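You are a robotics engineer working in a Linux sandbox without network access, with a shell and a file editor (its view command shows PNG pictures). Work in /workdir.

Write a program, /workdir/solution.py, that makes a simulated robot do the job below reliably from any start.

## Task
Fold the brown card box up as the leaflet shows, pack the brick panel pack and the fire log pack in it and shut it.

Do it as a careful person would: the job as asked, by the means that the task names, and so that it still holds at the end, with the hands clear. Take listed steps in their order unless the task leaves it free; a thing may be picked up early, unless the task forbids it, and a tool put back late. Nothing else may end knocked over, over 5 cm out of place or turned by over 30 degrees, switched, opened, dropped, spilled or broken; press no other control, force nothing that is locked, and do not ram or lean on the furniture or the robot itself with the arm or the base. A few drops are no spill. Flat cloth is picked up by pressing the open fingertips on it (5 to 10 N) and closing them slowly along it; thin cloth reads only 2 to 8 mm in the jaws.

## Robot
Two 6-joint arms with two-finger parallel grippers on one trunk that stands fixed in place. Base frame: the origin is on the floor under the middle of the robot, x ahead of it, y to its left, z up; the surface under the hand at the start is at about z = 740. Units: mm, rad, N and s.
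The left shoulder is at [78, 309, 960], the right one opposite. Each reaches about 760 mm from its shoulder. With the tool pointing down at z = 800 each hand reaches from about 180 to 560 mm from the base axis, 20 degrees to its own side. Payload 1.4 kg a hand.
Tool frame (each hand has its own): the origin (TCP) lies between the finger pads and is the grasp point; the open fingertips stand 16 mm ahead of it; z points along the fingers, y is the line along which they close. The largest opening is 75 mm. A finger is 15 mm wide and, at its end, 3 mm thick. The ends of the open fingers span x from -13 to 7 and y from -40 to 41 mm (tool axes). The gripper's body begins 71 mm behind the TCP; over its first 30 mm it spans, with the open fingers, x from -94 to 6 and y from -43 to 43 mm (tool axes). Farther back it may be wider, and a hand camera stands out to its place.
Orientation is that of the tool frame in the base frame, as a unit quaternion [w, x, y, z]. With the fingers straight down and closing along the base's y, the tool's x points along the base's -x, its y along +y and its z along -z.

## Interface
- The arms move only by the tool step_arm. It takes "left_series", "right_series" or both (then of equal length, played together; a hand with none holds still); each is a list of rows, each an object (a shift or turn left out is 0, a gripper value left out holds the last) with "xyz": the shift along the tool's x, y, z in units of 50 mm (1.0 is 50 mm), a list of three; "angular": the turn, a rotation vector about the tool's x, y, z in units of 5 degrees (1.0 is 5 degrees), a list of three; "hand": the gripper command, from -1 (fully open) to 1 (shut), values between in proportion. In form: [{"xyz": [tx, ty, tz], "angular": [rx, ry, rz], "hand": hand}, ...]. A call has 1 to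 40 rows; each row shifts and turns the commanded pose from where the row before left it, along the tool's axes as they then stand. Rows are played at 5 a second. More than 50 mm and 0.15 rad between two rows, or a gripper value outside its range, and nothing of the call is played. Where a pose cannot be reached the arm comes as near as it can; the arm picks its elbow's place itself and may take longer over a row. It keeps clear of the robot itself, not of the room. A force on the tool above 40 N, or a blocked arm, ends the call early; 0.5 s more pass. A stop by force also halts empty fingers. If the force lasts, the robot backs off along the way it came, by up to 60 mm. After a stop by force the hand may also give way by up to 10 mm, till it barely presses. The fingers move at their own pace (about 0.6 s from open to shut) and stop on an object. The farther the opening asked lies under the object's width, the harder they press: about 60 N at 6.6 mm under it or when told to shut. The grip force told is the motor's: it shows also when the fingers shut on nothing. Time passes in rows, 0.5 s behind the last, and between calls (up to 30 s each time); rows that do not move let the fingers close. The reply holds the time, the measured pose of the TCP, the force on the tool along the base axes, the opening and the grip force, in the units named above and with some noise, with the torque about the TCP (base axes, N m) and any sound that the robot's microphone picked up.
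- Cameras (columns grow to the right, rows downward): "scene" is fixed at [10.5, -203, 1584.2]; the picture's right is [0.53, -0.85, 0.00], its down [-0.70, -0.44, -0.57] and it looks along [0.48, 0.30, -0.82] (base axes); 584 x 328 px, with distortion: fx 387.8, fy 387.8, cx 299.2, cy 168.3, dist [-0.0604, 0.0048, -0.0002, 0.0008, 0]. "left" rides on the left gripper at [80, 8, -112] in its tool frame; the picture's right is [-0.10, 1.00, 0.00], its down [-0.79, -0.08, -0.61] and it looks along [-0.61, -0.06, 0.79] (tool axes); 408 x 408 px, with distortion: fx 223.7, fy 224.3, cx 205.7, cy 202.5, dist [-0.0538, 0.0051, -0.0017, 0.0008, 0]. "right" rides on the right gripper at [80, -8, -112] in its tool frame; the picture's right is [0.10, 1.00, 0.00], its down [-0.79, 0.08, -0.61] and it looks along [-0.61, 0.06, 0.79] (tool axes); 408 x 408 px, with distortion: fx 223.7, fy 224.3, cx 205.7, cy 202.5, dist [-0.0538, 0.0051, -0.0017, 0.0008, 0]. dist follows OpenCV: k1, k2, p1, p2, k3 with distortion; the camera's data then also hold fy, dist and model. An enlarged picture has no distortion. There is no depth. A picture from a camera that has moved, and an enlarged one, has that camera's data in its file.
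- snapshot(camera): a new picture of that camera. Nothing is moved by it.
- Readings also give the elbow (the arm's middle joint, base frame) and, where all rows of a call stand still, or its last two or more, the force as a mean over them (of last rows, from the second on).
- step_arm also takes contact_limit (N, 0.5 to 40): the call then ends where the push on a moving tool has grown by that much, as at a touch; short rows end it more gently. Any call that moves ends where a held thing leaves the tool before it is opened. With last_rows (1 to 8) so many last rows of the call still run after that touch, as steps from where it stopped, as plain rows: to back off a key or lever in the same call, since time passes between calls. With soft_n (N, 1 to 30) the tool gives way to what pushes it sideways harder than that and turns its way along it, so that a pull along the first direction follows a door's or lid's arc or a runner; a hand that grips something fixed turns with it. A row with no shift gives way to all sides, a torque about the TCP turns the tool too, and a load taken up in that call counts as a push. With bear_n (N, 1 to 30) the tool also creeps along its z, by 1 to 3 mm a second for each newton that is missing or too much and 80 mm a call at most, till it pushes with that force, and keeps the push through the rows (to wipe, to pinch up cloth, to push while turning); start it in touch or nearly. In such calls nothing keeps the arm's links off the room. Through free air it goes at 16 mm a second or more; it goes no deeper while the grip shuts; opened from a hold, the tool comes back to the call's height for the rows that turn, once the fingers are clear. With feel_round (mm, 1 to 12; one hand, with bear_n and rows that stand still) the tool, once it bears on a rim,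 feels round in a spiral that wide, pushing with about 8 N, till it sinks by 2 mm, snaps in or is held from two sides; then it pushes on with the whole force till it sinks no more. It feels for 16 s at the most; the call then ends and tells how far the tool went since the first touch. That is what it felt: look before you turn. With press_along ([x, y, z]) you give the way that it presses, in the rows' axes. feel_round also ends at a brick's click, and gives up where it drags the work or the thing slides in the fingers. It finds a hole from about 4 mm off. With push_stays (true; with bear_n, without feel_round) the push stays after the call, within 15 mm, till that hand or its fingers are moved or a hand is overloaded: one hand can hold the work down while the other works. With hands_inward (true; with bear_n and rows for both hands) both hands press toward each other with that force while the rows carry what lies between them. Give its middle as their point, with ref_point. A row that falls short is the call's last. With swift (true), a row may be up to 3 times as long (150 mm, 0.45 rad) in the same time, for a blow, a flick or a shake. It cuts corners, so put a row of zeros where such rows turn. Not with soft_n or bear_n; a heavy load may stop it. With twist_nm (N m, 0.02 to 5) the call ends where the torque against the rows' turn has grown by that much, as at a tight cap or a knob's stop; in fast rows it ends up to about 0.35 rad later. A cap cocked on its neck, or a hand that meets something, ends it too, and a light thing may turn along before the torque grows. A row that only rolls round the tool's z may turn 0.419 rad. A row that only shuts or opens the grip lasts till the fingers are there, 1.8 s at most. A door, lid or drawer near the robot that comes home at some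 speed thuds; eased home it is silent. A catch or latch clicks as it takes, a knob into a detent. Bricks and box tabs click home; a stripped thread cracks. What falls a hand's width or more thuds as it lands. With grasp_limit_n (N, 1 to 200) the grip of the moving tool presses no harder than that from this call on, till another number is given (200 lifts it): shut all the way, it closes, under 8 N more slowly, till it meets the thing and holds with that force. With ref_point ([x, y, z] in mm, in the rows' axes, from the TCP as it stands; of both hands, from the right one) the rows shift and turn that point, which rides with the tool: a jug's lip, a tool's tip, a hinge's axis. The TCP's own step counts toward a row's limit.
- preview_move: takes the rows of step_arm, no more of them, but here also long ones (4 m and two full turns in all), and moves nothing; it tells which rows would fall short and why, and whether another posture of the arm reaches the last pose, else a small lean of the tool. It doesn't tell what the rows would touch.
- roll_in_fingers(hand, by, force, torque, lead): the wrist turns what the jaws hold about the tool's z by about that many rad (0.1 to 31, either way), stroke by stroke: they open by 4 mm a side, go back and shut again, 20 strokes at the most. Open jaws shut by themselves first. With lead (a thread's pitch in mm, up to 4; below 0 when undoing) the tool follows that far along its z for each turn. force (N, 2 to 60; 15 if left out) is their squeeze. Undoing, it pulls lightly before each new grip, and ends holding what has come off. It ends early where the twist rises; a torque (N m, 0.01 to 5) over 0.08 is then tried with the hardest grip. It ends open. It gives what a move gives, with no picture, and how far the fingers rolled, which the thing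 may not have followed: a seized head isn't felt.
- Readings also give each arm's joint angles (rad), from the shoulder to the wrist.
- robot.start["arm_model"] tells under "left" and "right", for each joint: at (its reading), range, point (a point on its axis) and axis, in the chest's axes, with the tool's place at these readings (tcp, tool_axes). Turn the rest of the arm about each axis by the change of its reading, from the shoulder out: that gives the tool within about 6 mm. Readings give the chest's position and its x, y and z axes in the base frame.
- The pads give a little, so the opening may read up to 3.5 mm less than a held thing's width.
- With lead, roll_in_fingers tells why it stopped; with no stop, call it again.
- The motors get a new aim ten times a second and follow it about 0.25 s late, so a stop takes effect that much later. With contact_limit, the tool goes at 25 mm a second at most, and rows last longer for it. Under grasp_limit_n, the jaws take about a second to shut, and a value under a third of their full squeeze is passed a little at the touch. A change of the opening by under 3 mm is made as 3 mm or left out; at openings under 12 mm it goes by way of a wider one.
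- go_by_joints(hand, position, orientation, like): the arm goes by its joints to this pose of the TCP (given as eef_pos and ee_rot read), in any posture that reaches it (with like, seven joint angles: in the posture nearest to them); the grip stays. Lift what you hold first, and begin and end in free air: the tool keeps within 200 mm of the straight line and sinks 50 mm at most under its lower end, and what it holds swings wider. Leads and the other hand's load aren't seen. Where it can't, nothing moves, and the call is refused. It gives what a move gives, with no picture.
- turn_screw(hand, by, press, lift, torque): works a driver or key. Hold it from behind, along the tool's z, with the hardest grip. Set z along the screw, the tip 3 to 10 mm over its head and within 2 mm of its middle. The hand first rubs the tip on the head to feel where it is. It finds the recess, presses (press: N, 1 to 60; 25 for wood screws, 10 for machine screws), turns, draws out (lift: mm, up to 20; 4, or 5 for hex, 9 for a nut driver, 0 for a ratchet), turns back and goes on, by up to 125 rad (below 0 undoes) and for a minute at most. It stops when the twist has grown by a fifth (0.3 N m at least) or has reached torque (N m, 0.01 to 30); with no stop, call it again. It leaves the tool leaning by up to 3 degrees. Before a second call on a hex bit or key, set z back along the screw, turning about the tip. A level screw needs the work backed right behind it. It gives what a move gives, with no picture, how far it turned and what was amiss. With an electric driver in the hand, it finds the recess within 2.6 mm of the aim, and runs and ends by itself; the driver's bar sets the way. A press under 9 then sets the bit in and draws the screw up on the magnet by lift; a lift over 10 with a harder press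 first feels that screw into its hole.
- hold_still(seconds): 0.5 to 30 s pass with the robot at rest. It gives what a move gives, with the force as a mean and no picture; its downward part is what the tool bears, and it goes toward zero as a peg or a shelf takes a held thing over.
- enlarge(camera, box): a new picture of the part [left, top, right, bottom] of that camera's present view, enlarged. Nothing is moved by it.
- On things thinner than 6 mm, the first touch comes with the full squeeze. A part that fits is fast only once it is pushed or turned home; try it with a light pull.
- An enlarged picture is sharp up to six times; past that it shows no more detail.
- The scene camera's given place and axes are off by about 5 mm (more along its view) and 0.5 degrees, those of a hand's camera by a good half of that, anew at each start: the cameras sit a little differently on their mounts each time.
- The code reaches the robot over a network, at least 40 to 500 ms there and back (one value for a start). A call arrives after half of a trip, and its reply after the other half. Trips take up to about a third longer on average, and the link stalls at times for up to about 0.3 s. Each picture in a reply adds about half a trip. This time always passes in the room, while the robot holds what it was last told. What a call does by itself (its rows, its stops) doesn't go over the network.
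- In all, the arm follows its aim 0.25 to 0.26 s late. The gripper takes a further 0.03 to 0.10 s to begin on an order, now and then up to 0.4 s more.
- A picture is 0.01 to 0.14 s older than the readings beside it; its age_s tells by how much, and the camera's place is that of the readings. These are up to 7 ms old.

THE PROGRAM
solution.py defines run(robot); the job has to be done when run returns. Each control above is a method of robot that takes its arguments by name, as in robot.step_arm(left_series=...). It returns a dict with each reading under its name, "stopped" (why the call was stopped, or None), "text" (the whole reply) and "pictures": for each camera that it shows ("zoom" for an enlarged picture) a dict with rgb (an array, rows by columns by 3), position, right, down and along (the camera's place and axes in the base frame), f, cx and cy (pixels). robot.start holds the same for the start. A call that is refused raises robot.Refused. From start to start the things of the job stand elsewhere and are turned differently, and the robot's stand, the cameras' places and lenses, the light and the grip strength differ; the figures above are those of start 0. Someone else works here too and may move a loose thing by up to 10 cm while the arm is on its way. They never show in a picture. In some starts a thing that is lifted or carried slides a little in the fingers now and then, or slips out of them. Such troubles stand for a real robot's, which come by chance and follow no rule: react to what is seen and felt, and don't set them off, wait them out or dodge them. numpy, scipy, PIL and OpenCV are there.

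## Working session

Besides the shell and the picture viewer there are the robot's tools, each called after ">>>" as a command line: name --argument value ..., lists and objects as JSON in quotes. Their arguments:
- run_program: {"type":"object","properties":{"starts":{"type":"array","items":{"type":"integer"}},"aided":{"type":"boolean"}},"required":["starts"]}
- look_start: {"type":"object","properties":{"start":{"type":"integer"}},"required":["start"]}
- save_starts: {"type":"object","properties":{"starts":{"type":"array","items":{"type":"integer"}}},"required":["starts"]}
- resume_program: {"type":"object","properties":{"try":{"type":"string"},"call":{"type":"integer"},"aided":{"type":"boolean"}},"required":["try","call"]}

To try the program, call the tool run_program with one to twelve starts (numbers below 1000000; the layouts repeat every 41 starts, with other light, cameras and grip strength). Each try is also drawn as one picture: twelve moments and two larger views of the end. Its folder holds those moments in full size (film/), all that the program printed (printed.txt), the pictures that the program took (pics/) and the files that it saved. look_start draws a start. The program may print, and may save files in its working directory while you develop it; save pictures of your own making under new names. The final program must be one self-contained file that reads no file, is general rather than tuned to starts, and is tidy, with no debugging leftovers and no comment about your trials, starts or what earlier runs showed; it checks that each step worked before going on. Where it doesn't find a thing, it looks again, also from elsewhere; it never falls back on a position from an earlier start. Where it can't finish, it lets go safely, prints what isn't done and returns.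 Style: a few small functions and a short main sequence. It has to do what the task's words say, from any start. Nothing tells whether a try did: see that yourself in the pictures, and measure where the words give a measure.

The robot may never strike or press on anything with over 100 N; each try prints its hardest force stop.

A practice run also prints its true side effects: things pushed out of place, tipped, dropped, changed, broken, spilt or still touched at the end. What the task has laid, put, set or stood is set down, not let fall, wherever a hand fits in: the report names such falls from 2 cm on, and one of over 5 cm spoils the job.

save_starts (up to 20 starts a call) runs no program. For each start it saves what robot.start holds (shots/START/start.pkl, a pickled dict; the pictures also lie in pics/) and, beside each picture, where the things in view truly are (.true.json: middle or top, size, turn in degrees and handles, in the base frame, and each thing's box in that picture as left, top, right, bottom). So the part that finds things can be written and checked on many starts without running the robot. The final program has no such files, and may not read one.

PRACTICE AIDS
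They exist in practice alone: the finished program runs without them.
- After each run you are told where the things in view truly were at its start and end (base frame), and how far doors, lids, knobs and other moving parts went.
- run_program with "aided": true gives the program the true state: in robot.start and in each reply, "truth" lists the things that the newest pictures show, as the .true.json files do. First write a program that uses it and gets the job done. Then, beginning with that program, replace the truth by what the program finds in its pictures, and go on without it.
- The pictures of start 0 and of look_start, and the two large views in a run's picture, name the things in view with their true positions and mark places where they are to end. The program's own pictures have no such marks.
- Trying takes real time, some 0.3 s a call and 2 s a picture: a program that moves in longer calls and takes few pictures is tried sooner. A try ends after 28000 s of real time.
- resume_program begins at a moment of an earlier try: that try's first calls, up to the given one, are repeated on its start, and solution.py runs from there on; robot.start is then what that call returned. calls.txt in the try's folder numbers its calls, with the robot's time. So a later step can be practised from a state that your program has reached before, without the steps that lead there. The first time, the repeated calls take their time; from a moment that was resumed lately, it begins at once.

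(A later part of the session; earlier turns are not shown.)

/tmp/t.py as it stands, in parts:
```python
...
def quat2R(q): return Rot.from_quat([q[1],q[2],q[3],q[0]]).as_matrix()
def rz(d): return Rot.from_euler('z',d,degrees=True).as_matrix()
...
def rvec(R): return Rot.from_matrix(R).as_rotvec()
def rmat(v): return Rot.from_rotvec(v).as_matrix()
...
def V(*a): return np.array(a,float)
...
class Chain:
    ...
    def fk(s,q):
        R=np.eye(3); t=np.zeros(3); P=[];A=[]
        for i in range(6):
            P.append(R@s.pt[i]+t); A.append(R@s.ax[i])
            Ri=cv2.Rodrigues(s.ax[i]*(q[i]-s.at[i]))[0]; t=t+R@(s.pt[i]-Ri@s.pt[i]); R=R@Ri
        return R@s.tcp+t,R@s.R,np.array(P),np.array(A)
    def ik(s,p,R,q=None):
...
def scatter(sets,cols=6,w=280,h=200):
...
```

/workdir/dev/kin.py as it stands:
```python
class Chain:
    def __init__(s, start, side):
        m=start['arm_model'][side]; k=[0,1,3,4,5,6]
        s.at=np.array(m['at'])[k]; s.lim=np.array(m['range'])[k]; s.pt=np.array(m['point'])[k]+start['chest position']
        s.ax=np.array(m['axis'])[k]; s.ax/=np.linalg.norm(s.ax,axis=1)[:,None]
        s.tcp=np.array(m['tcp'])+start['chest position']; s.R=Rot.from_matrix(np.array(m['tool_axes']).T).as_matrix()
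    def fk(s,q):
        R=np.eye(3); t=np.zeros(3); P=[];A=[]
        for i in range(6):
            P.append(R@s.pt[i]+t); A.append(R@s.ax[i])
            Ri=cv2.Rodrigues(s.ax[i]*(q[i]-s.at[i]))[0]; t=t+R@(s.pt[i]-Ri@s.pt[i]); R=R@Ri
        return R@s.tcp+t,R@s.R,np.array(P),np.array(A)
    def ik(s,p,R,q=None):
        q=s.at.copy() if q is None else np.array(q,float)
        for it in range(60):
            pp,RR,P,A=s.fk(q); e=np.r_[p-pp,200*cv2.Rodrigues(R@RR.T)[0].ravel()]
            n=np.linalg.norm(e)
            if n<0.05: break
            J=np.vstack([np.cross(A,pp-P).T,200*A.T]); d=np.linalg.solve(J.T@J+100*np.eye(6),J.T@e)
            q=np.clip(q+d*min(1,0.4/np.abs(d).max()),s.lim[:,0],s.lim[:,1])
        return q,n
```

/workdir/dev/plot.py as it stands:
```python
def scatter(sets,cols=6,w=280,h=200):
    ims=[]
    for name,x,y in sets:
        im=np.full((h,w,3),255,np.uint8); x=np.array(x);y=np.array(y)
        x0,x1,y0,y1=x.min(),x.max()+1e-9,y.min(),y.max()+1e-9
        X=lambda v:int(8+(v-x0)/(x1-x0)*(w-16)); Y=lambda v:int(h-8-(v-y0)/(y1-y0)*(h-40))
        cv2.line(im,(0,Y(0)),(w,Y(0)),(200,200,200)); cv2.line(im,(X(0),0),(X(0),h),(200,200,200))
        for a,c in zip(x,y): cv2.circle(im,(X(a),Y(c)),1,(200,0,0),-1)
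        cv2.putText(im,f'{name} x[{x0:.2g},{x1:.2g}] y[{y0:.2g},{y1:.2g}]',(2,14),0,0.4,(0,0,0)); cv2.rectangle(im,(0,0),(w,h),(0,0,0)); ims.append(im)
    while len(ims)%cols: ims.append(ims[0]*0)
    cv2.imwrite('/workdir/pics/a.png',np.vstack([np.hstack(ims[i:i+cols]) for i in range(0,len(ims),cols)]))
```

```bash
cd /workdir; cat > dev/model.py <<'EOF'
TABLE = 740.0
THICK = 2.7


def mirrored(half):
    return half + [(u, -v) for u, v in half[::-1]]


def box_panels():
    """name: (parent, a point of the crease, its axis, outline); u runs from the front wall to the lid, v to the left."""
    panels = {
        'floor': (None, (0, 0), (0, 0), mirrored([(-64, 76.5), (64, 76.5)])),
        'front': ('floor', (-64, 0), (0, 1), mirrored([(-115, 77), (-64, 77)])),
        'top': ('front', (-115, 0), (0, 1), mirrored([(-122, 73.5), (-115, 73.5)])),
        'inner': ('top', (-122, 0), (0, 1), mirrored([(-170.3, 24), (-173, 26.5), (-173, 57.5), (-170.3, 60),
                                                       (-170.3, 70.5), (-122, 73.5)])),
        'back': ('floor', (64, 0), (0, -1), mirrored([(64, 76.3), (115, 76.3)])),
        'lid': ('back', (115, 0), (0, -1), mirrored([(115, 72), (233, 72)])),
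        'tuck': ('lid', (233, 0), (0, -1), mirrored([(233, 66.5), (275.5, 55)]))}
    ear = [(61, 79.2), (119, 79.2), (119, 115), (100, 125.3), (61, 125.3)]
    wing = [(122, 72), (226, 72), (210, 114.3), (168, 114.3), (153, 106), (140, 97.5), (131, 89.5), (125, 81)]
    for s, name in ((1, 'left'), (-1, 'right')):
        panels[name + ' side'] = ('floor', (0, 76.5 * s), (s, 0), [(u, v * s) for u, v in
                                                                    [(-61, 76.5), (61, 76.5), (61, 127.3), (-61, 127.3)]])
        panels[name + ' front ear'] = (name + ' side', (-61, 0), (0, 1), [(-u, v * s) for u, v in ear])
        panels[name + ' back ear'] = (name + ' side', (61, 0), (0, -1), [(u, v * s) for u, v in ear])
        panels[name + ' wing'] = ('lid', (0, 72 * s), (s, 0), [(u, v * s) for u, v in wing])
    return panels


PANELS = box_panels()
SLOTS = [[(-59, 23.5 * s), (-54.5, 23.5 * s), (-54.5, 60 * s), (-59, 60 * s)] for s in (1, -1)]


def project(pic, P, pose=None):
    pos, R = pose if pose is not None else cam_pose(pic)
    d = (P - pos) @ R
    z = np.maximum(d[..., 2], 1e-3)
    x, y = d[..., 0] / z, d[..., 1] / z
    if 'dist' in pic:
        k1, k2, p1, p2 = pic['dist'][:4]
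        r2 = np.minimum(x * x + y * y, 4.0)
        g = 1 + k1 * r2 + k2 * r2 * r2
        x, y = x * g + 2 * p1 * x * y + p2 * (r2 + 2 * x * x), y * g + p1 * (r2 + 2 * y * y) + 2 * p2 * x * y
    return np.stack([pic['f'] * x + pic['cx'], pic.get('fy', pic['f']) * y + pic['cy']], -1)


def cam_pose(pic):
    return np.array(pic['position']), Rot.from_matrix(np.array([pic['right'], pic['down'], pic['along']]).T).as_matrix()
EOF
cat > dev/flatfit.py <<'EOF'
from scipy.optimize import least_squares
from scipy import ndimage as ndi
def flat_samples(step=5):
    S=8; m=np.zeros((300*S,500*S),np.uint8)
    f=lambda poly:np.round((np.array(poly,float)+[190,150])*S).astype(np.int32)
    for n,(_,_,_,poly) in PANELS.items(): cv2.fillPoly(m,[f(poly)],1)
    for sl in SLOTS: cv2.fillPoly(m,[f(sl)],0)
    ins=lambda p:m[int((p[1]+150)*S),int((p[0]+190)*S)]
    P=[];N=[];Wd=[]
    for poly in [p[3] for p in PANELS.values()]+SLOTS:
        poly=np.array(poly,float)
        for a,b in zip(poly,np.roll(poly,-1,0)):
            l=np.linalg.norm(b-a)
            if l<4: continue
            k=max(1,int(l/step)); n=np.array([b[1]-a[1],a[0]-b[0]])/l
            for t in (np.arange(k)+.5)/k:
                p=a+(b-a)*t; i,o=ins(p-n),ins(p+n)
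                if i==o: continue
                nn=n if i else -n
                P.append([*p,THICK]);N.append([*nn,0]);Wd.append(not ins(p+nn*6))
    return np.array(P),np.array(N),np.array(Wd)
FP,FN,FW=flat_samples()
def brown(rgb):
    x=rgb.astype(np.float32); return (x[...,0]-x[...,2])/(x.sum(-1)+30)
def fitflat(pic,pos,R,own,show=None):
    rgb=pic['rgb'].astype(np.float32); B=cv2.GaussianBlur(brown(rgb),(0,0),0.7); h,w=B.shape
    x=np.zeros(6); pose=lambda x:(pos+x[:3],rmat(x[3:])@R)
    for it,rad in enumerate((30,22,14,8,5,3,2,2)):
        ps=pose(x); uv=project(pic,FP,ps); T=np.cross(FN,[0,0,1]); t=project(pic,FP+T,ps)-uv; n=np.stack([t[:,1],-t[:,0]],1); n/=np.linalg.norm(n,axis=1)[:,None]+1e-9
        n*=np.sign(((project(pic,FP+FN,ps)-uv)*n).sum(1))[:,None]
        ok=(uv[:,0]>3)&(uv[:,0]<w-4)&(uv[:,1]>3)&(uv[:,1]<h-4)&((FP-ps[0])@ps[1][:,2]>20)&(FW|(rad<6))
        s=np.arange(-rad-2,rad+2.1,0.25); G=(uv[:,None]+s[None,:,None]*n[:,None]).astype(np.float32)
        prof=cv2.remap(B if rad>2 else cv2.GaussianBlur(rgb[...,0]-rgb[...,2],(0,0),0.6)/400,G[...,0],G[...,1],cv2.INTER_LINEAR,borderMode=cv2.BORDER_REPLICATE); ow=cv2.remap(own,G[...,0],G[...,1],cv2.INTER_NEAREST)
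        g=(prof[:,:-8]-prof[:,8:])*(ow[:,8:]==0)*(ow[:,:-8]==0); ss=s[4:-4]
        k=np.argmax(g*(1-0.4*np.abs(ss)/rad),1); i=np.arange(len(k)); ok&=g[i,k]>0.035; d=ss[k]
        tgt=uv+d[:,None]*n
        if ok.sum()<20: return None
        f=lambda x:np.r_[((project(pic,FP[ok],pose(x))-tgt[ok])*n[ok]).sum(1),x[:3]/20,x[3:]/0.08]
        r=least_squares(f,x,loss='cauchy',f_scale=max(0.4,rad/5),x_scale=[1,1,1,.005,.005,.005]); x=r.x
    res=r.fun[:-6]; cov=np.linalg.inv(r.jac.T@r.jac)*0.1
    if show is not None:
        im=cv2.resize(pic['rgb'][:,:,::-1],None,fx=2,fy=2)
        for p in project(pic,FP,pose(x)): 
            if abs(p).max()<1000: cv2.circle(im,(int(p[0]*2+1),int(p[1]*2+1)),1,(0,0,255),-1)
        show.append(im)
    return pose(x),np.sum(abs(res)<0.8),np.median(abs(res)),np.sqrt(np.diag(cov)),(np.where(ok)[0],res)
EOF
cat dev/base1.py dev/kin.py dev/model.py dev/flatfit.py > /tmp/t.py; cat >> /tmp/t.py <<'EOF'
allr={}
for s in (0,14,15):
    out=pickle.load(open(f'runs/006_start{s}/out.pkl','rb')); data,st=pickle.load(open(f'runs/006_start{s}/data.pkl','rb'))
    t=[t for t in st['truth'] if t['name']=='brown card box'][0]; c=V(*t['centre'][:2],740); Rb=rz(t['yaw']+90)
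    for side in ('left','right'):
        sub=[o for o in out if o[0]==side]
        own=cv2.dilate((np.percentile([o[1]['rgb'].max(-1) for o in sub],85,axis=0)<85).astype(np.uint8),np.ones((5,5)))
        show=[]; res=[]
        for cam,pic,L,_ in sub:
            pos,R=cam_pose(pic); r=fitflat(pic,Rb.T@(pos-c),Rb.T@R,own,show)
            if r is None: continue
            (p2,R2),n,med,sd,rr=r; p2=c+Rb@p2; R2=Rb@R2; dR=R2@R.T
            tip=np.array(L[side+'_eef_pos'])+quat2R(L[side+'_ee_rot'])@TIP; tip2=p2+dR@(tip-pos)
            if s==0 and side=='left': print(n,round(med,2),'tip',tip2-tip,'rot',np.degrees(rvec(dR)),sd[:3])
            res.append(dict(n=n,med=med,tip=tip,tip2=tip2,dR=dR,L=L,sd=sd,rr=rr,cam=(pos,R),cam2=(p2,R2)))
        allr[s,side]=res
        g=[r for r in res if r['n']>60 and r['med']<0.4]
        print(s,side,len(g),len(res),np.mean([r['tip2']-r['tip'] for r in g],0),np.std([r['tip2']-r['tip'] for r in g],0),np.degrees(np.mean([rvec(r['dR']) for r in g],0)),np.degrees(np.std([rvec(r['dR']) for r in g],0)))
        if s==0 and side=='left': cv2.imwrite('pics/a.png',np.hstack(show[:2]))
pickle.dump(allr,open('/tmp/allr.pkl','wb'))
EOF
time python3 /tmp/t.py
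```

```text
160 0.06 tip [6.2 8.2 5.8] rot [3.  0.3 1.7] [0.1 0.1 0.3]
157 0.06 tip [8.1 6.9 6.2] rot [ 2.9 -0.2  1.4] [0.1 0.1 0.3]
184 0.03 tip [4.7 9.  4. ] rot [3.3 0.4 1.5] [0.1 0.2 0.2]
166 0.02 tip [ 0.7 11.3 -4.7] rot [3.2 2.4 2.2] [0.1 0.1 0.1]
197 0.04 tip [ 2.3  9.8 -4.2] rot [2.7 2.3 2.4] [0.1 0.1 0.1]
226 0.06 tip [ 7.9 12.7 -1.4] rot [3.2 1.  2.3] [0.1 0.2 0.1]
193 0.04 tip [ 0.9  8.9 -5.5] rot [3.  3.1 1.9] [0.3 0.4 0.1]
188 0.05 tip [ 1.7  9.3 -4.7] rot [2.8 3.  2.1] [0.2 0.3 0.1]
216 0.02 tip [ 6.1 10.3  1.1] rot [3.4 1.5 2.3] [0.1 0.3 0.1]
193 0.03 tip [ 1.7  9.2 -7.5] rot [2.7 3.  2.1] [0.2 0.2 0.2]
212 0.03 tip [ 4.2 10.9 -8.4] rot [2.4 2.8 2.4] [0.2 0.2 0.3]
186 0.07 tip [-0.   9.4 -5.2] rot [2.1 2.7 2.4] [0.2 0.1 0.1]
260 0.04 tip [6.4 8.6 2.9] rot [3.3 1.  1.9] [0.1 0.1 0.1]
220 0.06 tip [4.9 8.6 2.9] rot [3.8 1.2 1.9] [0.2 0.1 0.1]
188 0.04 tip [ 2.   9.9 -3. ] rot [3.6 2.5 1.7] [0.1 0.2 0.1]
214 0.03 tip [ 5.1 10.3 -1.8] rot [3.4 1.8 2.5] [0.2 0.2 0.2]
221 0.03 tip [ 5.7 11.8 -2.3] rot [3.5 1.3 2.2] [0.1 0.2 0.2]
215 0.04 tip [ 8.5 10.7  3.1] rot [ 3.2 -0.2  1.7] [0.1 0.2 0.2]
231 0.05 tip [2.8 5.7 0.9] rot [2.8 0.6 1.8] [0.2 0.2 0.2]
235 0.02 tip [3.8 6.6 1.5] rot [2.8 0.4 1.9] [0.2 0.3 0.2]
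208 0.03 tip [ 7.6  9.3 -1. ] rot [4.3 1.7 0.8] [0.2 0.3 0.1]
180 0.04 tip [1.6 6.8 0.9] rot [2.9 2.5 1.5] [0.2 0.4 0.2]
170 0.05 tip [1.7 7.9 0.1] rot [3.1 2.6 1.7] [0.2 0.4 0.2]
173 0.04 tip [2.1 6.2 2.2] rot [2.9 2.2 2.1] [0.3 0.3 0.2]
168 0.07 tip [ 6.7 10.4  3.3] rot [3.9 1.4 1.6] [0.2 0.5 0.3]
204 0.03 tip [ 7.8 10.8  1.9] rot [3.9 1.1 1.8] [0.2 0.4 0.2]
188 0.07 tip [2.7 8.3 0.1] rot [2.6 1.1 1.9] [0.2 0.1 0.2]
172 0.05 tip [6.1 4.8 5.2] rot [2.8 0.2 1.2] [0.1 0.2 0.2]
161 0.04 tip [4.3 5.7 4.7] rot [3.  0.4 1.3] [0.1 0.2 0.2]
173 0.04 tip [2.7 9.9 3.4] rot [3.4 1.3 1.4] [0.1 0.2 0.3]
185 0.05 tip [ 5.3 11.   1.8] rot [4.3 1.2 1.9] [0.2 0.3 0.2]
166 0.06 tip [ 5.3 11.4  1.2] rot [3.9 1.2 1.9] [0.2 0.2 0.2]
181 0.03 tip [7.2 8.8 2.9] rot [3.1 0.7 2.2] [0.1 0.2 0.1]
0 left 33 33 [4.4 9.1 0.2] [2.4 1.9 3.8] [3.2 1.5 1.9] [0.5 1.  0.4]
0 right 33 33 [ 2.1  0.6 -3.6] [1.2 1.6 1.4] [-0.4 -1.2  0.2] [0.3 0.3 0.3]
14 left 33 33 [ 2.3 -2.   1.4] [1.3 2.1 1.8] [ 0.2 -1.3 -1.2] [0.4 0.5 0.3]
14 right 33 33 [-0.7 -2.9  0.3] [2.1 3.  1.3] [-1.3 -0.1 -1.9] [0.6 0.7 0.4]
15 left 33 33 [ 1.7 -1.9 -0.7] [3.  2.2 2.8] [ 0.8 -2.2  1.5] [1.  0.9 0.9]
15 right 33 33 [-1.6 -0.3  0.8] [3.2 2.6 1.6] [ 0.1 -0.7 -0.8] [0.7 0.6 0.8]
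real	0m10.382s
user	0m10.309s
sys	0m0.347s
```

View /workdir/pics/a.png

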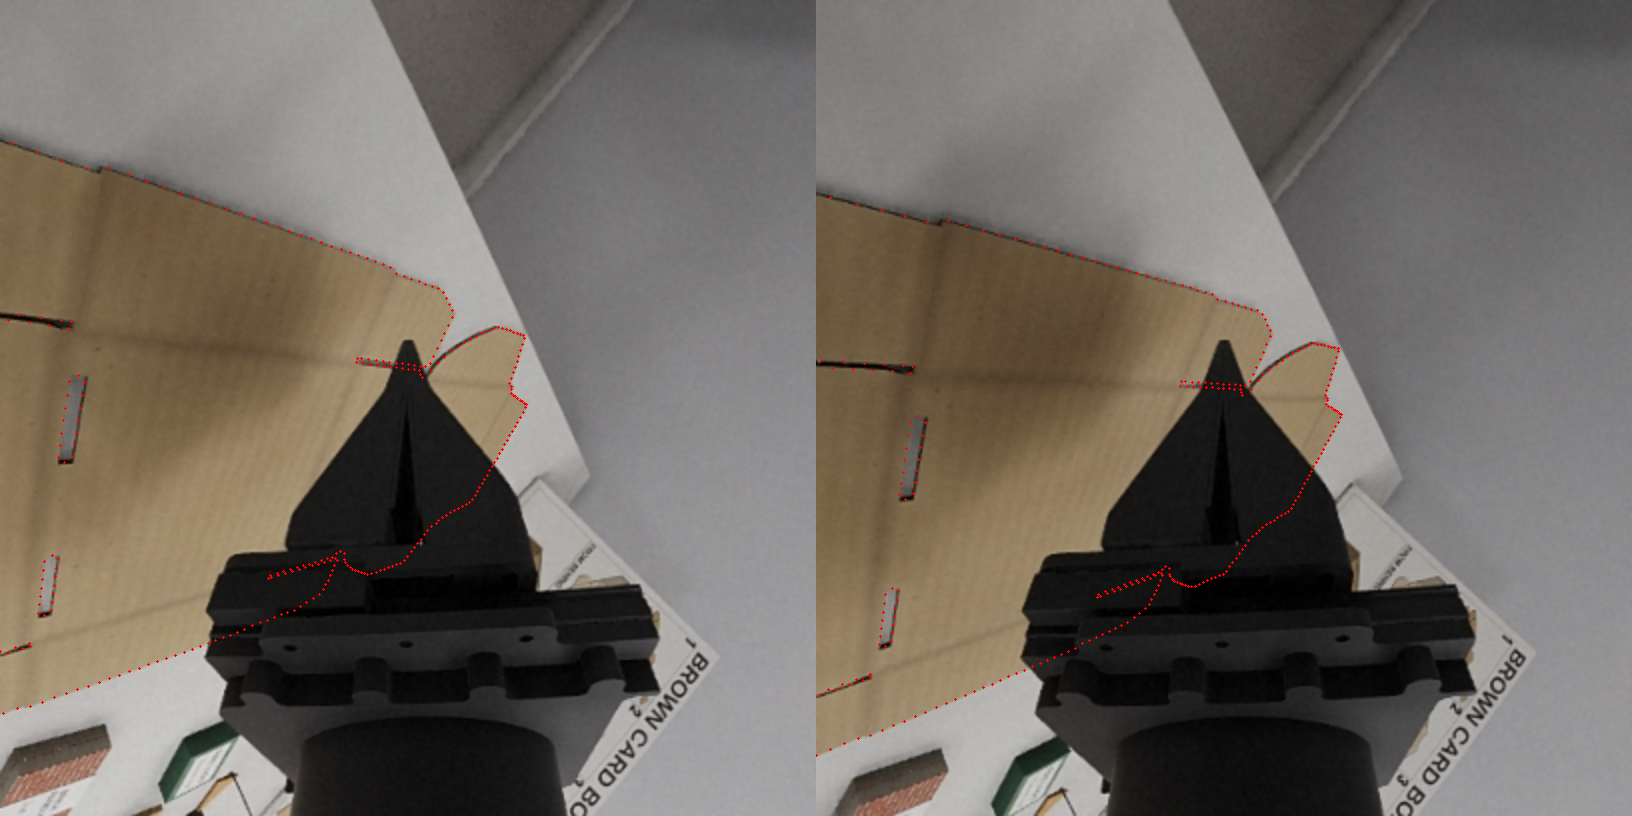

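```bash
cd /workdir; cat dev/base1.py dev/kin.py dev/model.py dev/flatfit.py dev/plot.py > /tmp/t.py; cat >> /tmp/t.py <<'EOF'
np.set_printoptions(precision=2)
allr=pickle.load(open('/tmp/allr.pkl','rb'))
def gtorque(c,q):
    p,R,P,A=c.fk(q); com=[(P[1]+P[2])/2,(P[2]+P[3])/2,(P[3]+P[4])/2,(P[4]+P[5])/2,p+R@V(-40,0,-85)]; m=[1.4,1.0,0.45,0.35,0.7]
    return np.array([sum(m[k]*9.81*np.cross(com[k]-P[j],[0,0,-1])@A[j]/1000 for k in range(max(j-1,0),5)) for j in range(6)])
sets=[]
for (s,side),res in allr.items():
    data,st=pickle.load(open(f'runs/006_start{s}/data.pkl','rb')); c=Chain(st,side)
    t=[t for t in st['truth'] if t['name']=='brown card box'][0]; bc=V(*t['centre'][:2],740)
    Q=[];Tq=[];Jx=[];Y=[];Rs=[];DQ=[]
    seq=[d[3] for d in data if d[0]==side]
    for r in res:
        q=np.array(r['L'][side+'_joint angles'])[[0,1,3,4,5,6]]; p,R,P,A=c.fk(q); tip=r['tip']
        i=[k for k,x in enumerate(seq) if x['time']==r['L']['time']][0]
        DQ.append(q-np.array(seq[max(i-1,0)][side+'_joint angles'])[[0,1,3,4,5,6]])
        Q.append(q);Tq.append(gtorque(c,q)); Jx.append(np.vstack([np.cross(A,tip-P).T,150*A.T])); Y.append(np.r_[r['tip2']-tip,150*rvec(r['dR'])]); Rs.append(R)
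    Q,Tq,Jx,Y,Rs,DQ=map(np.array,(Q,Tq,Jx,Y,Rs,DQ)); n=len(Q)
    mount=np.zeros((n,6,6)); mount[:,:3,:3]=Rs; mount[:,3:,3:]=Rs
    box=np.zeros((n,6,3)); box[:,0,0]=box[:,1,1]=1; 
    for i,r in enumerate(res): box[i,:3,2]=np.cross([0,0,1],r['tip']-bc)/150; box[i,5,2]=1
    def fit(blocks,name):
        A=np.concatenate([b*sd for b,sd in blocks],2).reshape(n*6,-1); sds=np.concatenate([np.ones(b.shape[2])*sd for b,sd in blocks])
        x=np.linalg.solve(A.T@A/0.25+np.eye(A.shape[1]),A.T@Y.ravel()/0.25); e=(Y.ravel()-A@x).reshape(n,6)
        print('  ',name,e.std(0)); return x*sds,e
    print(s,side)
    B=[(mount,3),(box,1),(Jx,0.03)]
    fit(B,'off')
    x,e=fit(B+[(Jx*Tq[:,None,:],0.01)],'off+grav'); print('     mount',x[:6],'off',np.degrees(x[9:15]),'comp',np.degrees(x[15:21]))
    x2,e2=fit(B+[(Jx*Tq[:,None,:],0.01),(Jx*np.tanh(DQ/0.01)[:,None,:],0.01),(Jx*np.tanh(Tq/0.05)[:,None,:],0.01)],'+backlash');print('     dir',np.degrees(x2[21:27]),'sgn',np.degrees(x2[27:33]))
    x2,e2=fit(B+[(Jx*Tq[:,None,:],0.01),(Jx*np.sin(Q)[:,None,:],0.02),(Jx*np.cos(Q)[:,None,:],0.02)],'+sin')
    # joint-space view
    x,e=fit(B+[(Jx*Tq[:,None,:],0.01),(Jx*np.tanh(DQ/0.01)[:,None,:],0.01),(Jx*np.tanh(Tq/0.05)[:,None,:],0.01),(Jx*np.sin(Q)[:,None,:],0.02),(Jx*np.cos(Q)[:,None,:],0.02)],'all')
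    Yj=np.degrees([np.linalg.solve(Jx[i],Y[i]-mount[i]@x[:6]-box[i]@x[6:9]) for i in range(n)])
    if side=='left':
      for j in range(6): sets.append((f'{s}{side[0]}{j+1}T',Tq[:,j] if j else np.arcsinh(DQ[:,j]*100),Yj[:,j]))
scatter(sets)
EOF
time python3 /tmp/t.py
```

```text
0 left
   off [1.2  0.78 0.92 0.58 0.59 0.67]
   off+grav [1.09 0.85 0.9  0.56 0.52 0.67]
     mount [-1.8   1.24 -4.26 -0.5  -0.35 -1.41] off [-0.55  0.25  0.03  2.51  1.86  1.09] comp [0.   0.02 0.04 0.49 0.15 0.13]
   +backlash [0.7  0.79 0.75 0.4  0.5  0.48]
     dir [-0.17 -0.01  0.06 -0.08 -0.19 -0.11] sgn [ 0.    0.02 -0.03  0.01 -0.13  0.03]
   +sin [1.01 0.78 0.84 0.51 0.55 0.75]
   all [0.64 0.64 0.69 0.39 0.54 0.59]
0 right
   off [0.98 1.24 1.22 0.58 0.63 0.73]
   off+grav [0.9  1.25 1.14 0.55 0.51 0.72]
     mount [-0.75  0.18  1.76 -0.57 -0.77  0.23] off [ 0.37 -0.85  1.69 -1.36  1.13  0.14] comp [ 0.    0.04 -0.11  0.59 -0.12  0.18]
   +backlash [0.75 1.11 1.14 0.54 0.43 0.42]
     dir [-0.13  0.02  0.01 -0.09 -0.06 -0.18] sgn [ 0.   -0.05  0.11  0.16  0.12  0.18]
   +sin [0.81 1.13 1.06 0.61 0.46 0.7 ]
   all [0.64 0.96 1.07 0.6  0.4  0.43]
14 left
   off [0.72 0.99 0.65 0.53 0.51 0.59]
   off+grav [0.66 0.93 0.51 0.56 0.35 0.57]
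     mount [-2.11  0.18 -0.97 -0.28 -0.5   1.42] off [ 0.32 -1.06  0.58 -1.42  0.31 -0.99] comp [0.   0.07 0.   0.45 0.26 0.08]
   +backlash [0.43 0.65 0.46 0.43 0.34 0.47]
     dir [-0.17 -0.05  0.   -0.02 -0.12 -0.09] sgn [ 0.   -0.09  0.04  0.15 -0.02 -0.08]
   +sin [0.57 0.87 0.5  0.55 0.33 0.54]
   all [0.43 0.61 0.44 0.43 0.32 0.45]
14 right
   off [1.08 1.   0.74 0.46 0.58 0.68]
   off+grav [0.8  0.89 0.74 0.44 0.48 0.67]
     mount [ 3.87  1.41 -3.18 -0.45  0.21  1.36] off [ 0.19 -0.28 -0.2  -0.22  1.81  1.77] comp [ 0.    0.02  0.13  0.48 -0.18  0.2 ]
   +backlash [0.6  0.6  0.65 0.34 0.38 0.52]
     dir [-0.16 -0.05  0.01 -0.09 -0.11 -0.11] sgn [ 0.    0.01 -0.06  0.14  0.    0.34]
   +sin [0.76 0.8  0.68 0.41 0.46 0.65]
   all [0.58 0.59 0.57 0.32 0.37 0.46]
15 left
   off [2.38 1.46 0.85 1.39 1.6  1.85]
   off+grav [2.34 1.46 0.84 1.36 1.45 1.85]
     mount [-1.63  0.14  0.74 -0.97 -0.68 -0.73] off [ 0.75 -0.89  1.57 -2.22  1.75  1.39] comp [ 0.    0.03 -0.11  0.74  0.63  0.56]
   +backlash [1.87 1.22 0.67 0.92 1.39 0.97]
     dir [-0.16 -0.09  0.02 -0.28 -0.29 -0.67] sgn [ 0.   -0.09  0.16  0.04  0.02  0.3 ]
   +sin [2.31 1.43 0.85 1.29 1.41 1.69]
   all [1.83 1.21 0.66 0.91 1.36 0.98]
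15 right
   off [2.15 1.61 1.73 1.61 1.31 2.23]
   off+grav [2.15 1.55 1.67 1.52 1.18 2.24]
     mount [ 2.15 -1.42 -3.8  -0.32 -1.15  1.08] off [ 0.13 -0.78  2.69 -1.39  0.37  0.35] comp [ 0.    0.05 -0.34  0.83  0.4   0.39]
   +backlash [1.83 1.14 1.29 1.11 1.15 1.46]
     dir [-0.23 -0.2  -0.05 -0.35 -0.33 -0.75] sgn [ 0.   -0.06  0.15 -0.44  0.05  0.42]
   +sin [2.07 1.52 1.63 1.54 1.15 2.1 ]
   all [1.78 1.11 1.3  1.1  1.12 1.42]
real	0m0.538s
user	0m0.687s
sys	0m0.048s
```

View /workdir/pics/a.png

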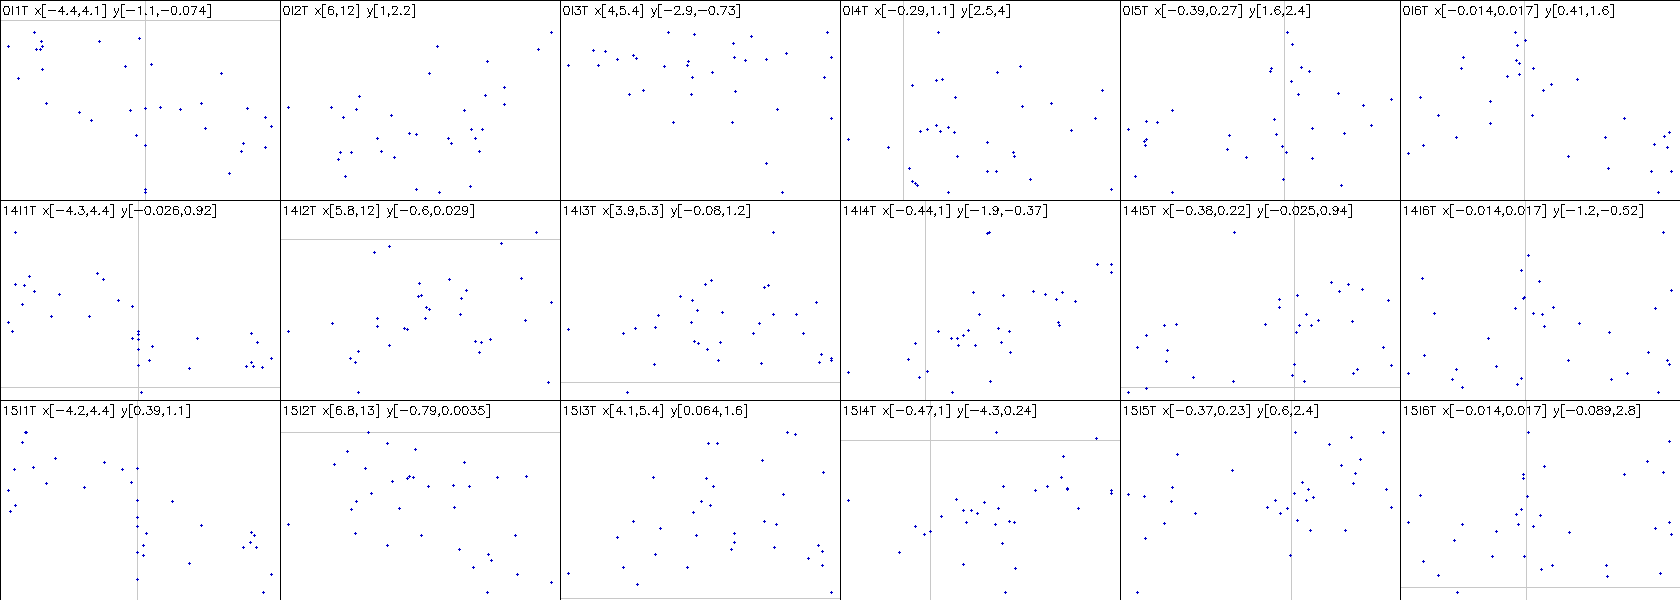

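```bash
cd /workdir; cat dev/base1.py dev/kin.py dev/plot.py > /tmp/t.py; cat >> /tmp/t.py <<'EOF'
np.set_printoptions(precision=2)
sets=[]
for s,side,N in ((14,'left',999),(0,'left',90)):
    data,st=pickle.load(open(f'runs/006_start{s}/data.pkl','rb'))
    c=Chain(st,side); E=[];T=[];D=[];prev=None
    for i,(sd,p,R,r) in enumerate(data[:N]):
        if sd!=side: continue
        q=np.array(r[side+'_joint angles'])[[0,1,3,4,5,6]]; qc,e=c.ik(p-R@TIP,R,q); pp,RR,P,A=c.fk(q)
        if i%6: E.append(qc-q); T.append(np.cross(A,pp-P)@r[side+'_force']/1000+A@r[side+'_wrist_torque']); D.append(q-prev)
        prev=q
    E=np.array(E);T=np.array(T);D=np.array(D)
    print([np.polyfit(E[:,j],T[:,j],1) for j in range(6)])
    for j in range(6): sets.append((f'{s}{side[0]}{j+1}',np.degrees(E[:,j]),T[:,j]))
    for j in range(6): sets.append((f'{s}{side[0]}{j+1}',np.degrees(D[:,j]),np.degrees(E[:,j])))
scatter(sets)
EOF
python3 /tmp/t.py
```

```text
[array([-29.3 ,  -0.02]), array([11.61,  0.  ]), array([-70.31,  -0.  ]), array([34.36,  0.13]), array([1.25, 0.01]), array([-4.22, -0.01])]
[array([-30.69,  -0.01]), array([13.41,  0.03]), array([-70.4 ,  -0.29]), array([35.21,  0.11]), array([0.06, 0.05]), array([-1.83, -0.  ])]
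```

View /workdir/pics/a.png

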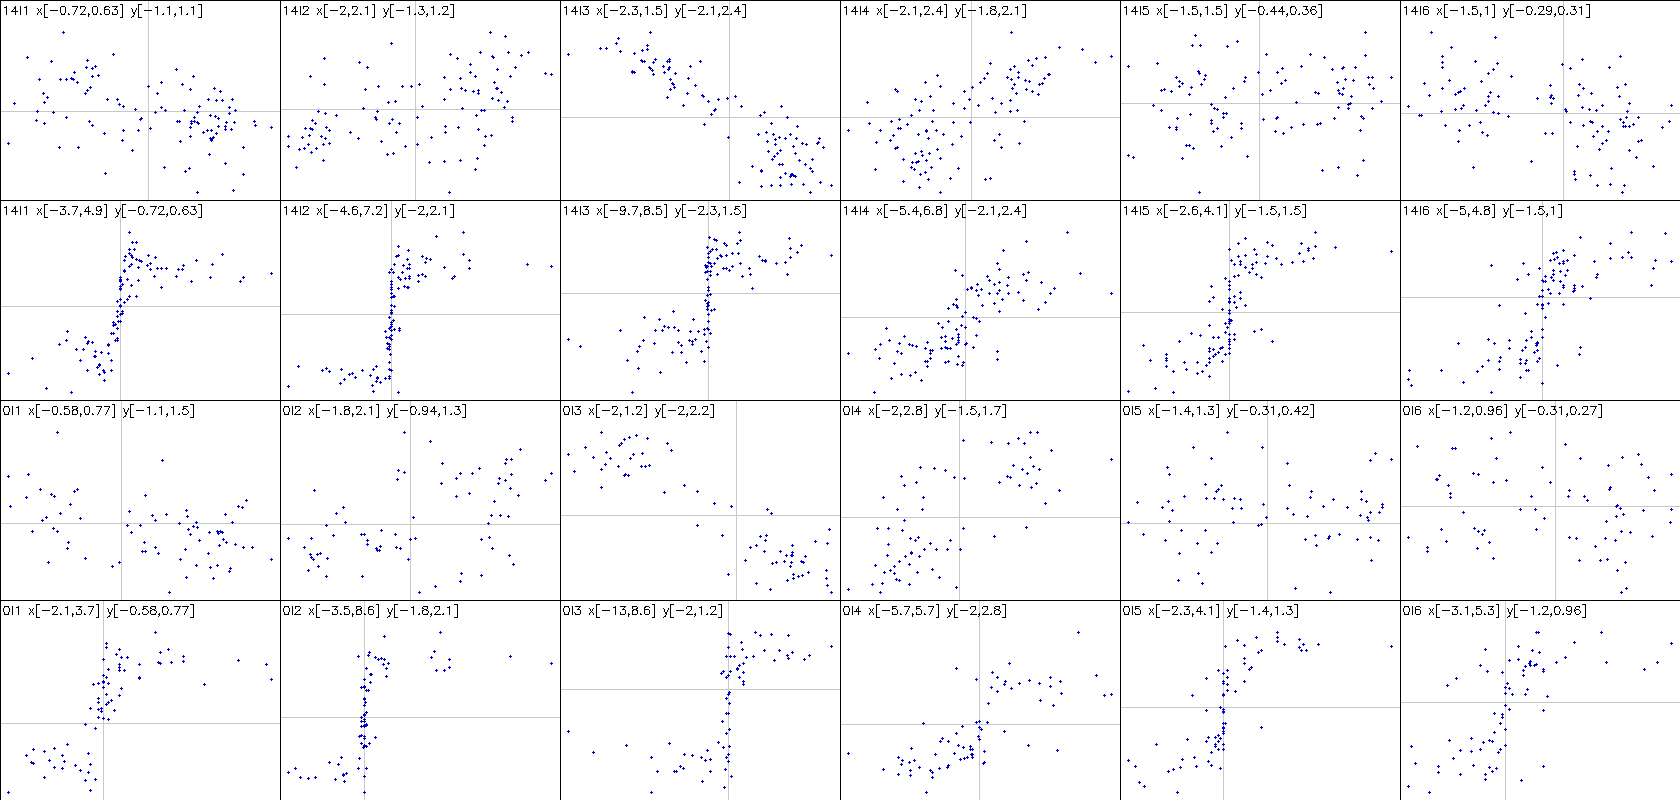

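```bash
mkdir -p /workdir/src; cd /workdir; cat > src/00_head.py <<'EOF'
"""Fold the card box as the leaflet shows, pack the two packs and shut the lid. Units: mm, N, s; angles in degrees
unless they are joint angles or rotation vectors (rad)."""
import cv2
import numpy as np
from scipy.optimize import least_squares
from scipy.spatial.transform import Rotation as Rot

TABLE = 740.0
UP = np.array([0.0, 0.0, 1.0])
DOWN = np.diag([-1.0, 1.0, -1.0])       # the tool pointing straight down, its camera toward the robot
TIP = np.array([0.0, 0.0, 16.0])        # the end of the shut fingers in the tool frame


class Failed(Exception):
    """A step did not work and could not be made good."""


def vec(*values):
    return np.array(values, float)


def unit(v):
    return v / (np.linalg.norm(v, axis=-1, keepdims=True) + 1e-12)


def rmat(v):
    return cv2.Rodrigues(np.asarray(v, float))[0]


def rvec(R):
    return Rot.from_matrix(R).as_rotvec()


def rx(angle):
    return rmat([np.radians(angle), 0, 0])


def ry(angle):
    return rmat([0, np.radians(angle), 0])


def rz(angle):
    return rmat([0, 0, np.radians(angle)])


def cosd(angle):
    return np.cos(np.radians(angle))


def sind(angle):
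    return np.sin(np.radians(angle))


EOF
cat > src/10_arm.py <<'EOF'
# ---------------------------------------------------------------- arms

JOINTS = [0, 1, 3, 4, 5, 6]
STIFFNESS = vec(80, 80, 80, 10, 10, 10) * 1000          # N mm / rad
DEAD_BAND = np.radians([0.4, 1.3, 1.05, 0.8, 0.85, 0.6])  # first guess of how far friction keeps a joint from its aim


class Arm:
    """One arm: its kinematics, its calibration, and rows that make up for the friction in its joints."""

    def __init__(self, cell, side, start):
        self.cell, self.side = cell, side
        model, chest = start['arm_model'][side], np.array(start['chest position'])
        self.rest = np.array(model['at'])[JOINTS]
        self.limits = np.array(model['range'])[JOINTS]
        self.points = np.array(model['point'])[JOINTS] + chest
        self.axes = unit(np.array(model['axis'])[JOINTS])
        self.rest_R = Rot.from_matrix(np.array(model['tool_axes']).T).as_matrix()
        self.rest_tip = np.array(model['tcp']) + chest + self.rest_R @ TIP
        position, R = cam_pose(start['pictures'][side])
        self.mount = (self.rest_R.T @ (position - self.rest_tip), self.rest_R.T @ R)
        self.offset = np.zeros(6)                       # true joint angles less the readings
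        self.lag = np.array([-DEAD_BAND, DEAD_BAND])    # aim less reading after a move backward, forward
        self.goal = self.rest.copy()                    # where the joints are meant to be (as read)
        self.aim = self.rest.copy()                     # where they are told to be
        self.way = np.zeros(6)                          # the way in which each joint last went
        self.grip = 75.0

    def fk(self, q):
        """Tip, tool axes, and a point and the axis of each joint."""
        R, t, points, axes = np.eye(3), np.zeros(3), [], []
        for point, axis, turn in zip(self.points, self.axes, q - self.rest):
            points.append(R @ point + t)
            axes.append(R @ axis)
            Ri = rmat(axis * turn)
            t, R = t + R @ (point - Ri @ point), R @ Ri
        return R @ self.rest_tip + t, R @ self.rest_R, np.array(points), np.array(axes)

    def ik(self, p, R, q, margin=0.06):
        """Joint readings near q that truly put the tip at (p, R), and by how many mm they miss it."""
        low, high = self.limits[:, 0] + margin, self.limits[:, 1] - margin
        low[2] = 0.42
        for _ in range(40):
            tip, axes_now, points, axes = self.fk(q + self.offset)
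            error = np.r_[p - tip, 150 * cv2.Rodrigues(R @ axes_now.T)[0].ravel()]
            if np.linalg.norm(error) < 0.05:
                break
            J = np.vstack([np.cross(axes, tip - points).T, 150 * axes.T])
            step = np.linalg.solve(J.T @ J + 30 * np.eye(6), J.T @ error)
            before, q = q, np.clip(q + step * min(1, 0.5 / np.abs(step).max()), low, high)
            if np.abs(q - before).max() < 1e-4:
                break
        return q, np.linalg.norm(error)

    def joints(self):
        return np.array(self.cell.last[self.side + '_joint angles'])[JOINTS]

    def pose(self):
        return self.fk(self.joints() + self.offset)[:2]

    def meant(self):
        return self.fk(self.goal + self.offset)[:2]

    def camera(self, q):
        tip, R = self.fk(q + self.offset)[:2]
        return tip + R @ self.mount[0], R @ self.mount[1]

    def line(self, poses, pace):
        """Joint goals along straight lines through the poses, pace mm apart."""
        (p0, R0), q, goals = self.meant(), self.goal, []
        for p, R in poses:
            R = R0 if R is None else R
            turn = rvec(R0.T @ R)
            n = int(max(1, np.ceil(np.linalg.norm(p - p0) / pace), np.ceil(np.linalg.norm(turn) / min(0.1, pace / 150))))
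            for s in np.arange(1, n + 1) / n:
                q, miss = self.ik(p0 + (p - p0) * s, R0 @ rmat(turn * s), q)
                if miss > 3:
                    raise Failed(f'the {self.side} arm cannot reach {np.round(p)}')
                goals.append(q)
            p0, R0 = p, R
        return goals

    def sweep(self, q, pace=35):
        """Joint goals on the straight way in joint space to q, easing out."""
        poses = [self.fk(self.goal + (q - self.goal) * s)[:2] for s in np.linspace(0, 1, 9)]
        length = max(max(np.linalg.norm(b[0] - a[0]) / pace, np.linalg.norm(rvec(a[1].T @ b[1])) / 0.1)
                     for a, b in zip(poses, poses[1:])) * 8
        shares = np.arange(1, int(length) + 2) / (int(length) + 1)
        shares = np.r_[shares[:-1], 1 - shares[0] / 3, 1]
        return [self.goal + (q - self.goal) * s for s in shares]

    def row(self, aim):
        (p0, R0), (p1, R1) = self.fk(self.aim)[:2], self.fk(aim)[:2]
        self.aim = aim
        return {'xyz': list(R0.T @ (p1 - R1 @ TIP - p0 + R0 @ TIP) / 50), 'angular': list(np.degrees(rvec(R0.T @ R1)) / 5)}

    def rows(self, goals, push=None):
        """Rows that take the joints through the goals, led by the friction's lag, pushing with the force `push`."""
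        rows = []
        for q in goals:
            step = q - self.goal
            self.way = np.where(np.abs(step) > 4e-4, np.sign(step), self.way)
            lead = self.lag.mean(0) + self.way * (self.lag[1] - self.lag[0]) / 2
            if push is not None:
                tip, _, points, axes = self.fk(q + self.offset)
                lead = lead + np.cross(axes, tip - points) @ push / STIFFNESS
            aim = np.clip(q + lead, self.limits[:, 0] + 0.02, self.limits[:, 1] - 0.02)
            start, (p0, R0), (p1, R1) = self.aim, self.fk(self.aim)[:2], self.fk(aim)[:2]
            n = 1 + int(max(np.linalg.norm(p1 - p0) / 46, np.linalg.norm(rvec(R0.T @ R1)) / 0.14))
            rows += [self.row(start + (aim - start) * (i + 1) / n) for i in range(n)]
            self.goal = q
        return rows

    def run(self, goals, push=None, grip=None, rest=1):
        self.cell.play({self: self.with_grip(self.rows(goals, push), grip)}, rest)

    def with_grip(self, rows, grip):
        if grip is not None:
            self.grip = grip
            rows = rows or [{}]
            rows[0]['hand'] = float(np.clip(1 - grip / 37.5, -1, 1))
        return rows

    def learn(self):
        """After a move through free air: note how far each joint lags its aim."""
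        lag = self.aim - self.joints()
        for j in np.flatnonzero(self.way):
            k = int(self.way[j] > 0)
            guess = self.way[j] * DEAD_BAND[j]
            self.lag[k, j] += 0.7 * (np.clip(lag[j], guess - 0.02, guess + 0.02) - self.lag[k, j])

    def settle(self, tolerance=1.2, tries=4):
        """In free air: nudge the joints till the tip is where it is meant to be."""
        goal = self.goal
        for _ in range(tries):
            self.learn()
            if np.linalg.norm(self.pose()[0] - self.meant()[0]) < tolerance:
                break
            now = self.joints()
            self.goal = np.where(np.abs(goal - now) > 0.0015, now, goal)
            self.run([goal], rest=2)

    def move(self, *poses, pace=12, push=None, grip=None, settle=False):
        self.run(self.line(poses, pace), push, grip)
        if settle:
            self.settle()

    def travel(self, p, R, grip=None, settle=True):
        q, miss = self.ik(p, R, self.goal)
        if miss > 3:
            raise Failed(f'the {self.side} arm cannot reach {np.round(p)}')
        self.run(self.sweep(q), grip=grip, rest=2)
        if settle:
            self.settle()


EOF
cat > src/20_cell.py <<'EOF'
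class Cell:
    """The robot with both arms, its last readings, and the place of the box."""

    def __init__(self, robot):
        self.robot, self.last = robot, robot.start
        self.left, self.right = Arm(self, 'left', robot.start), Arm(self, 'right', robot.start)
        self.arms = (self.left, self.right)

    def play(self, series, rest=1):
        count = max(len(rows) for rows in series.values()) + rest
        series = {arm: rows + [{'xyz': [0, 0, 0]}] * (count - len(rows)) for arm, rows in series.items()}
        for i in range(0, count, 40):
            self.last = self.robot.step_arm(**{arm.side + '_series': rows[i:i + 40] for arm, rows in series.items()})

    def snapshot(self, camera):
        return self.robot.snapshot(camera=camera)['pictures'][camera]

    def at(self, *p):
        return self.origin + self.turn @ vec(*p)

    def local(self, p):
        return (p - self.origin) @ self.turn


EOF
sed -e '1d' dev/model.py > src/05_model.py; printf '\n\n' >> src/05_model.py
cat > dev/harness.py <<'EOF'
import pickle, os, sys, time, copy
np.set_printoptions(suppress=True, precision=1, linewidth=220)
LOG=open('log.txt','w') if '/runs/' in os.getcwd() else sys.stdout
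def log(*a): print(*a,file=LOG,flush=True)
SH={'left side':'LS','right side':'RS','left front ear':'LF','right front ear':'RF','left back ear':'LB','right back ear':'RB','front wall':'FW','wall top':'WT','inner wall':'IW','back wall':'BW','lid':'LID','left lid wing':'LW','right lid wing':'RW','lid flap':'TF'}
def tru(r):
    o=[];b=''
    for t in r.get('truth',[]):
        n=t['name']
        if n=='brown card box': b=f"box({t['centre'][0]:.0f},{t['centre'][1]:.0f},{t['centre'][2]:.0f};{t['yaw']+90:.0f}" +(f" tilt{t['tilt']})" if t['tilt'] else ')')
        elif 'now' in t and abs(t['now'])>0.6: n=n[15:]; o.append(f"{SH.get(n,n)}={t['now']:.0f}")
    return b+' '+' '.join(sorted(o))
class Spy:
    def __init__(s,robot): s._r=robot; s.start=robot.start; s.Refused=robot.Refused; s.n=0; s.cell=None; s.pics=[]; s.truth=robot.start.get('truth'); s.verbose=True
    def __getattr__(s,name):
        def f(**kw):
            r=getattr(s._r,name)(**kw); s.n+=1; c=s.cell
            if r.get('truth'): s.truth=r['truth']
            ex=' | '.join(l for l in r['text'].split('\n') if not l.startswith(('left_','right_','chest','time','left joints','right joints','taken')))
            if name in('snapshot','enlarge'):
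                pic=list(r['pictures'].values())[0]; cam=kw['camera']
                arms={a.side:dict(q=a.joints(),pose=a.pose(),cam=a.camera(a.joints()),grip=a.grip) for a in c.arms} if c else None
                s.pics.append((cam,pic,arms,r.get('truth'),(getattr(c,'origin',None),getattr(c,'turn',None),dict(getattr(c,'angles',{})))))
                if s.verbose: log(f'  #{s.n} pic{len(s.pics)}',cam,tru(r))
            elif 'time' in r and c is not None:
                old=c.last; c.last=r; o=f"#{s.n} {r['time']:.0f}s"
                for a in c.arms:
                    if a.side+'_series' in kw or name!='step_arm':
                        p,R=a.pose(); pm,Rm=a.meant(); T=getattr(c,'turn',np.eye(3)); loc=c.local(p) if hasattr(c,'origin') else p
                        o+=f" {a.side[0].upper()}{loc} e{(p-pm)@T}"+(f" w{r[a.side+'_gripper_width']}" if 1<a.grip<74 or r[a.side+'_gripper_width']>1 and a.grip<1 else '')
                        if s.verbose==2: o+=f" F{np.array(r[a.side+'_force'])@T} lag{np.degrees(a.aim-a.joints())}"
                if s.verbose or ex or r['stopped']: log(o,tru(r),ex)
            return r
        return f
    def save(s): pickle.dump(s.pics,open('out.pkl','wb'))
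def freeze(c):
    d={k:v for k,v in c.__dict__.items() if k not in('robot','left','right','arms','last')}
    return d,[{k:v for k,v in a.__dict__.items() if k!='cell'} for a in c.arms]
def checkpoint(c,name):
    if not isinstance(c.robot,Spy): return
    pickle.dump((c.robot.n,freeze(c),{k:v for k,v in c.last.items() if k!='pictures'}),open(f'ck_{name}.pkl','wb')); log(f'== checkpoint {name} call {c.robot.n}')
def thaw(robot,path):
    n,(d,arms),last=pickle.load(open(path,'rb')); c=Cell.__new__(Cell); c.__dict__.update(d); c.robot=robot; c.last=last
    c.arms=[]
    for a in arms: A=Arm.__new__(Arm); A.__dict__.update(a); A.cell=c; c.arms.append(A)
    c.left,c.right=c.arms=tuple(c.arms)
    if robot is not None: robot.n=n
    return c
def truth_frame(c):
    for t in c.robot.truth:
        if t['name']=='brown card box': c.origin=vec(*t['centre'][:2],TABLE); c.turn=rz(t['yaw']+90)
def run(robot):
    spy=Spy(robot); c=thaw(spy,CK) if CK else Cell(spy); spy.cell=c
    try: experiment(c)
    except Exception:
        import traceback; log(traceback.format_exc()[-900:])
    finally: spy.save()
EOF
cat > mk.sh <<'EOF'
#!/bin/bash
# mk.sh experiment.py [run-prefix checkpoint-name]
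cd /workdir
CK=None
if [ -n "$2" ]; then D=$(ls -d /workdir/runs/$2* | tail -1); CK="'$D/ck_$3.pkl'"; echo "$(basename $D) $(grep "checkpoint $3 " $D/log.txt)"; fi
{ cat src/*.py; echo "CK=$CK"; cat dev/harness.py; cat $1; } > solution.py
python3 -m py_compile solution.py
EOF
chmod +x mk.sh
cat > lg.sh <<'EOF'
#!/bin/bash
cat $(ls -d /workdir/runs/$1* | tail -1)/log.txt | sed -E 's/\[ +/[/g; s/ +/ /g; s/ \]/]/g'
EOF
chmod +x lg.sh
cat > off.sh <<'EOF'
#!/bin/bash
# run a script offline with the library
cd /workdir; { cat src/*.py; echo "CK=None"; cat dev/harness.py dev/plot.py; cat "$@"; } > /tmp/off_$$.py; python3 /tmp/off_$$.py; rm /tmp/off_$$.py
EOF
chmod +x off.sh
```

```text
(no output)
```

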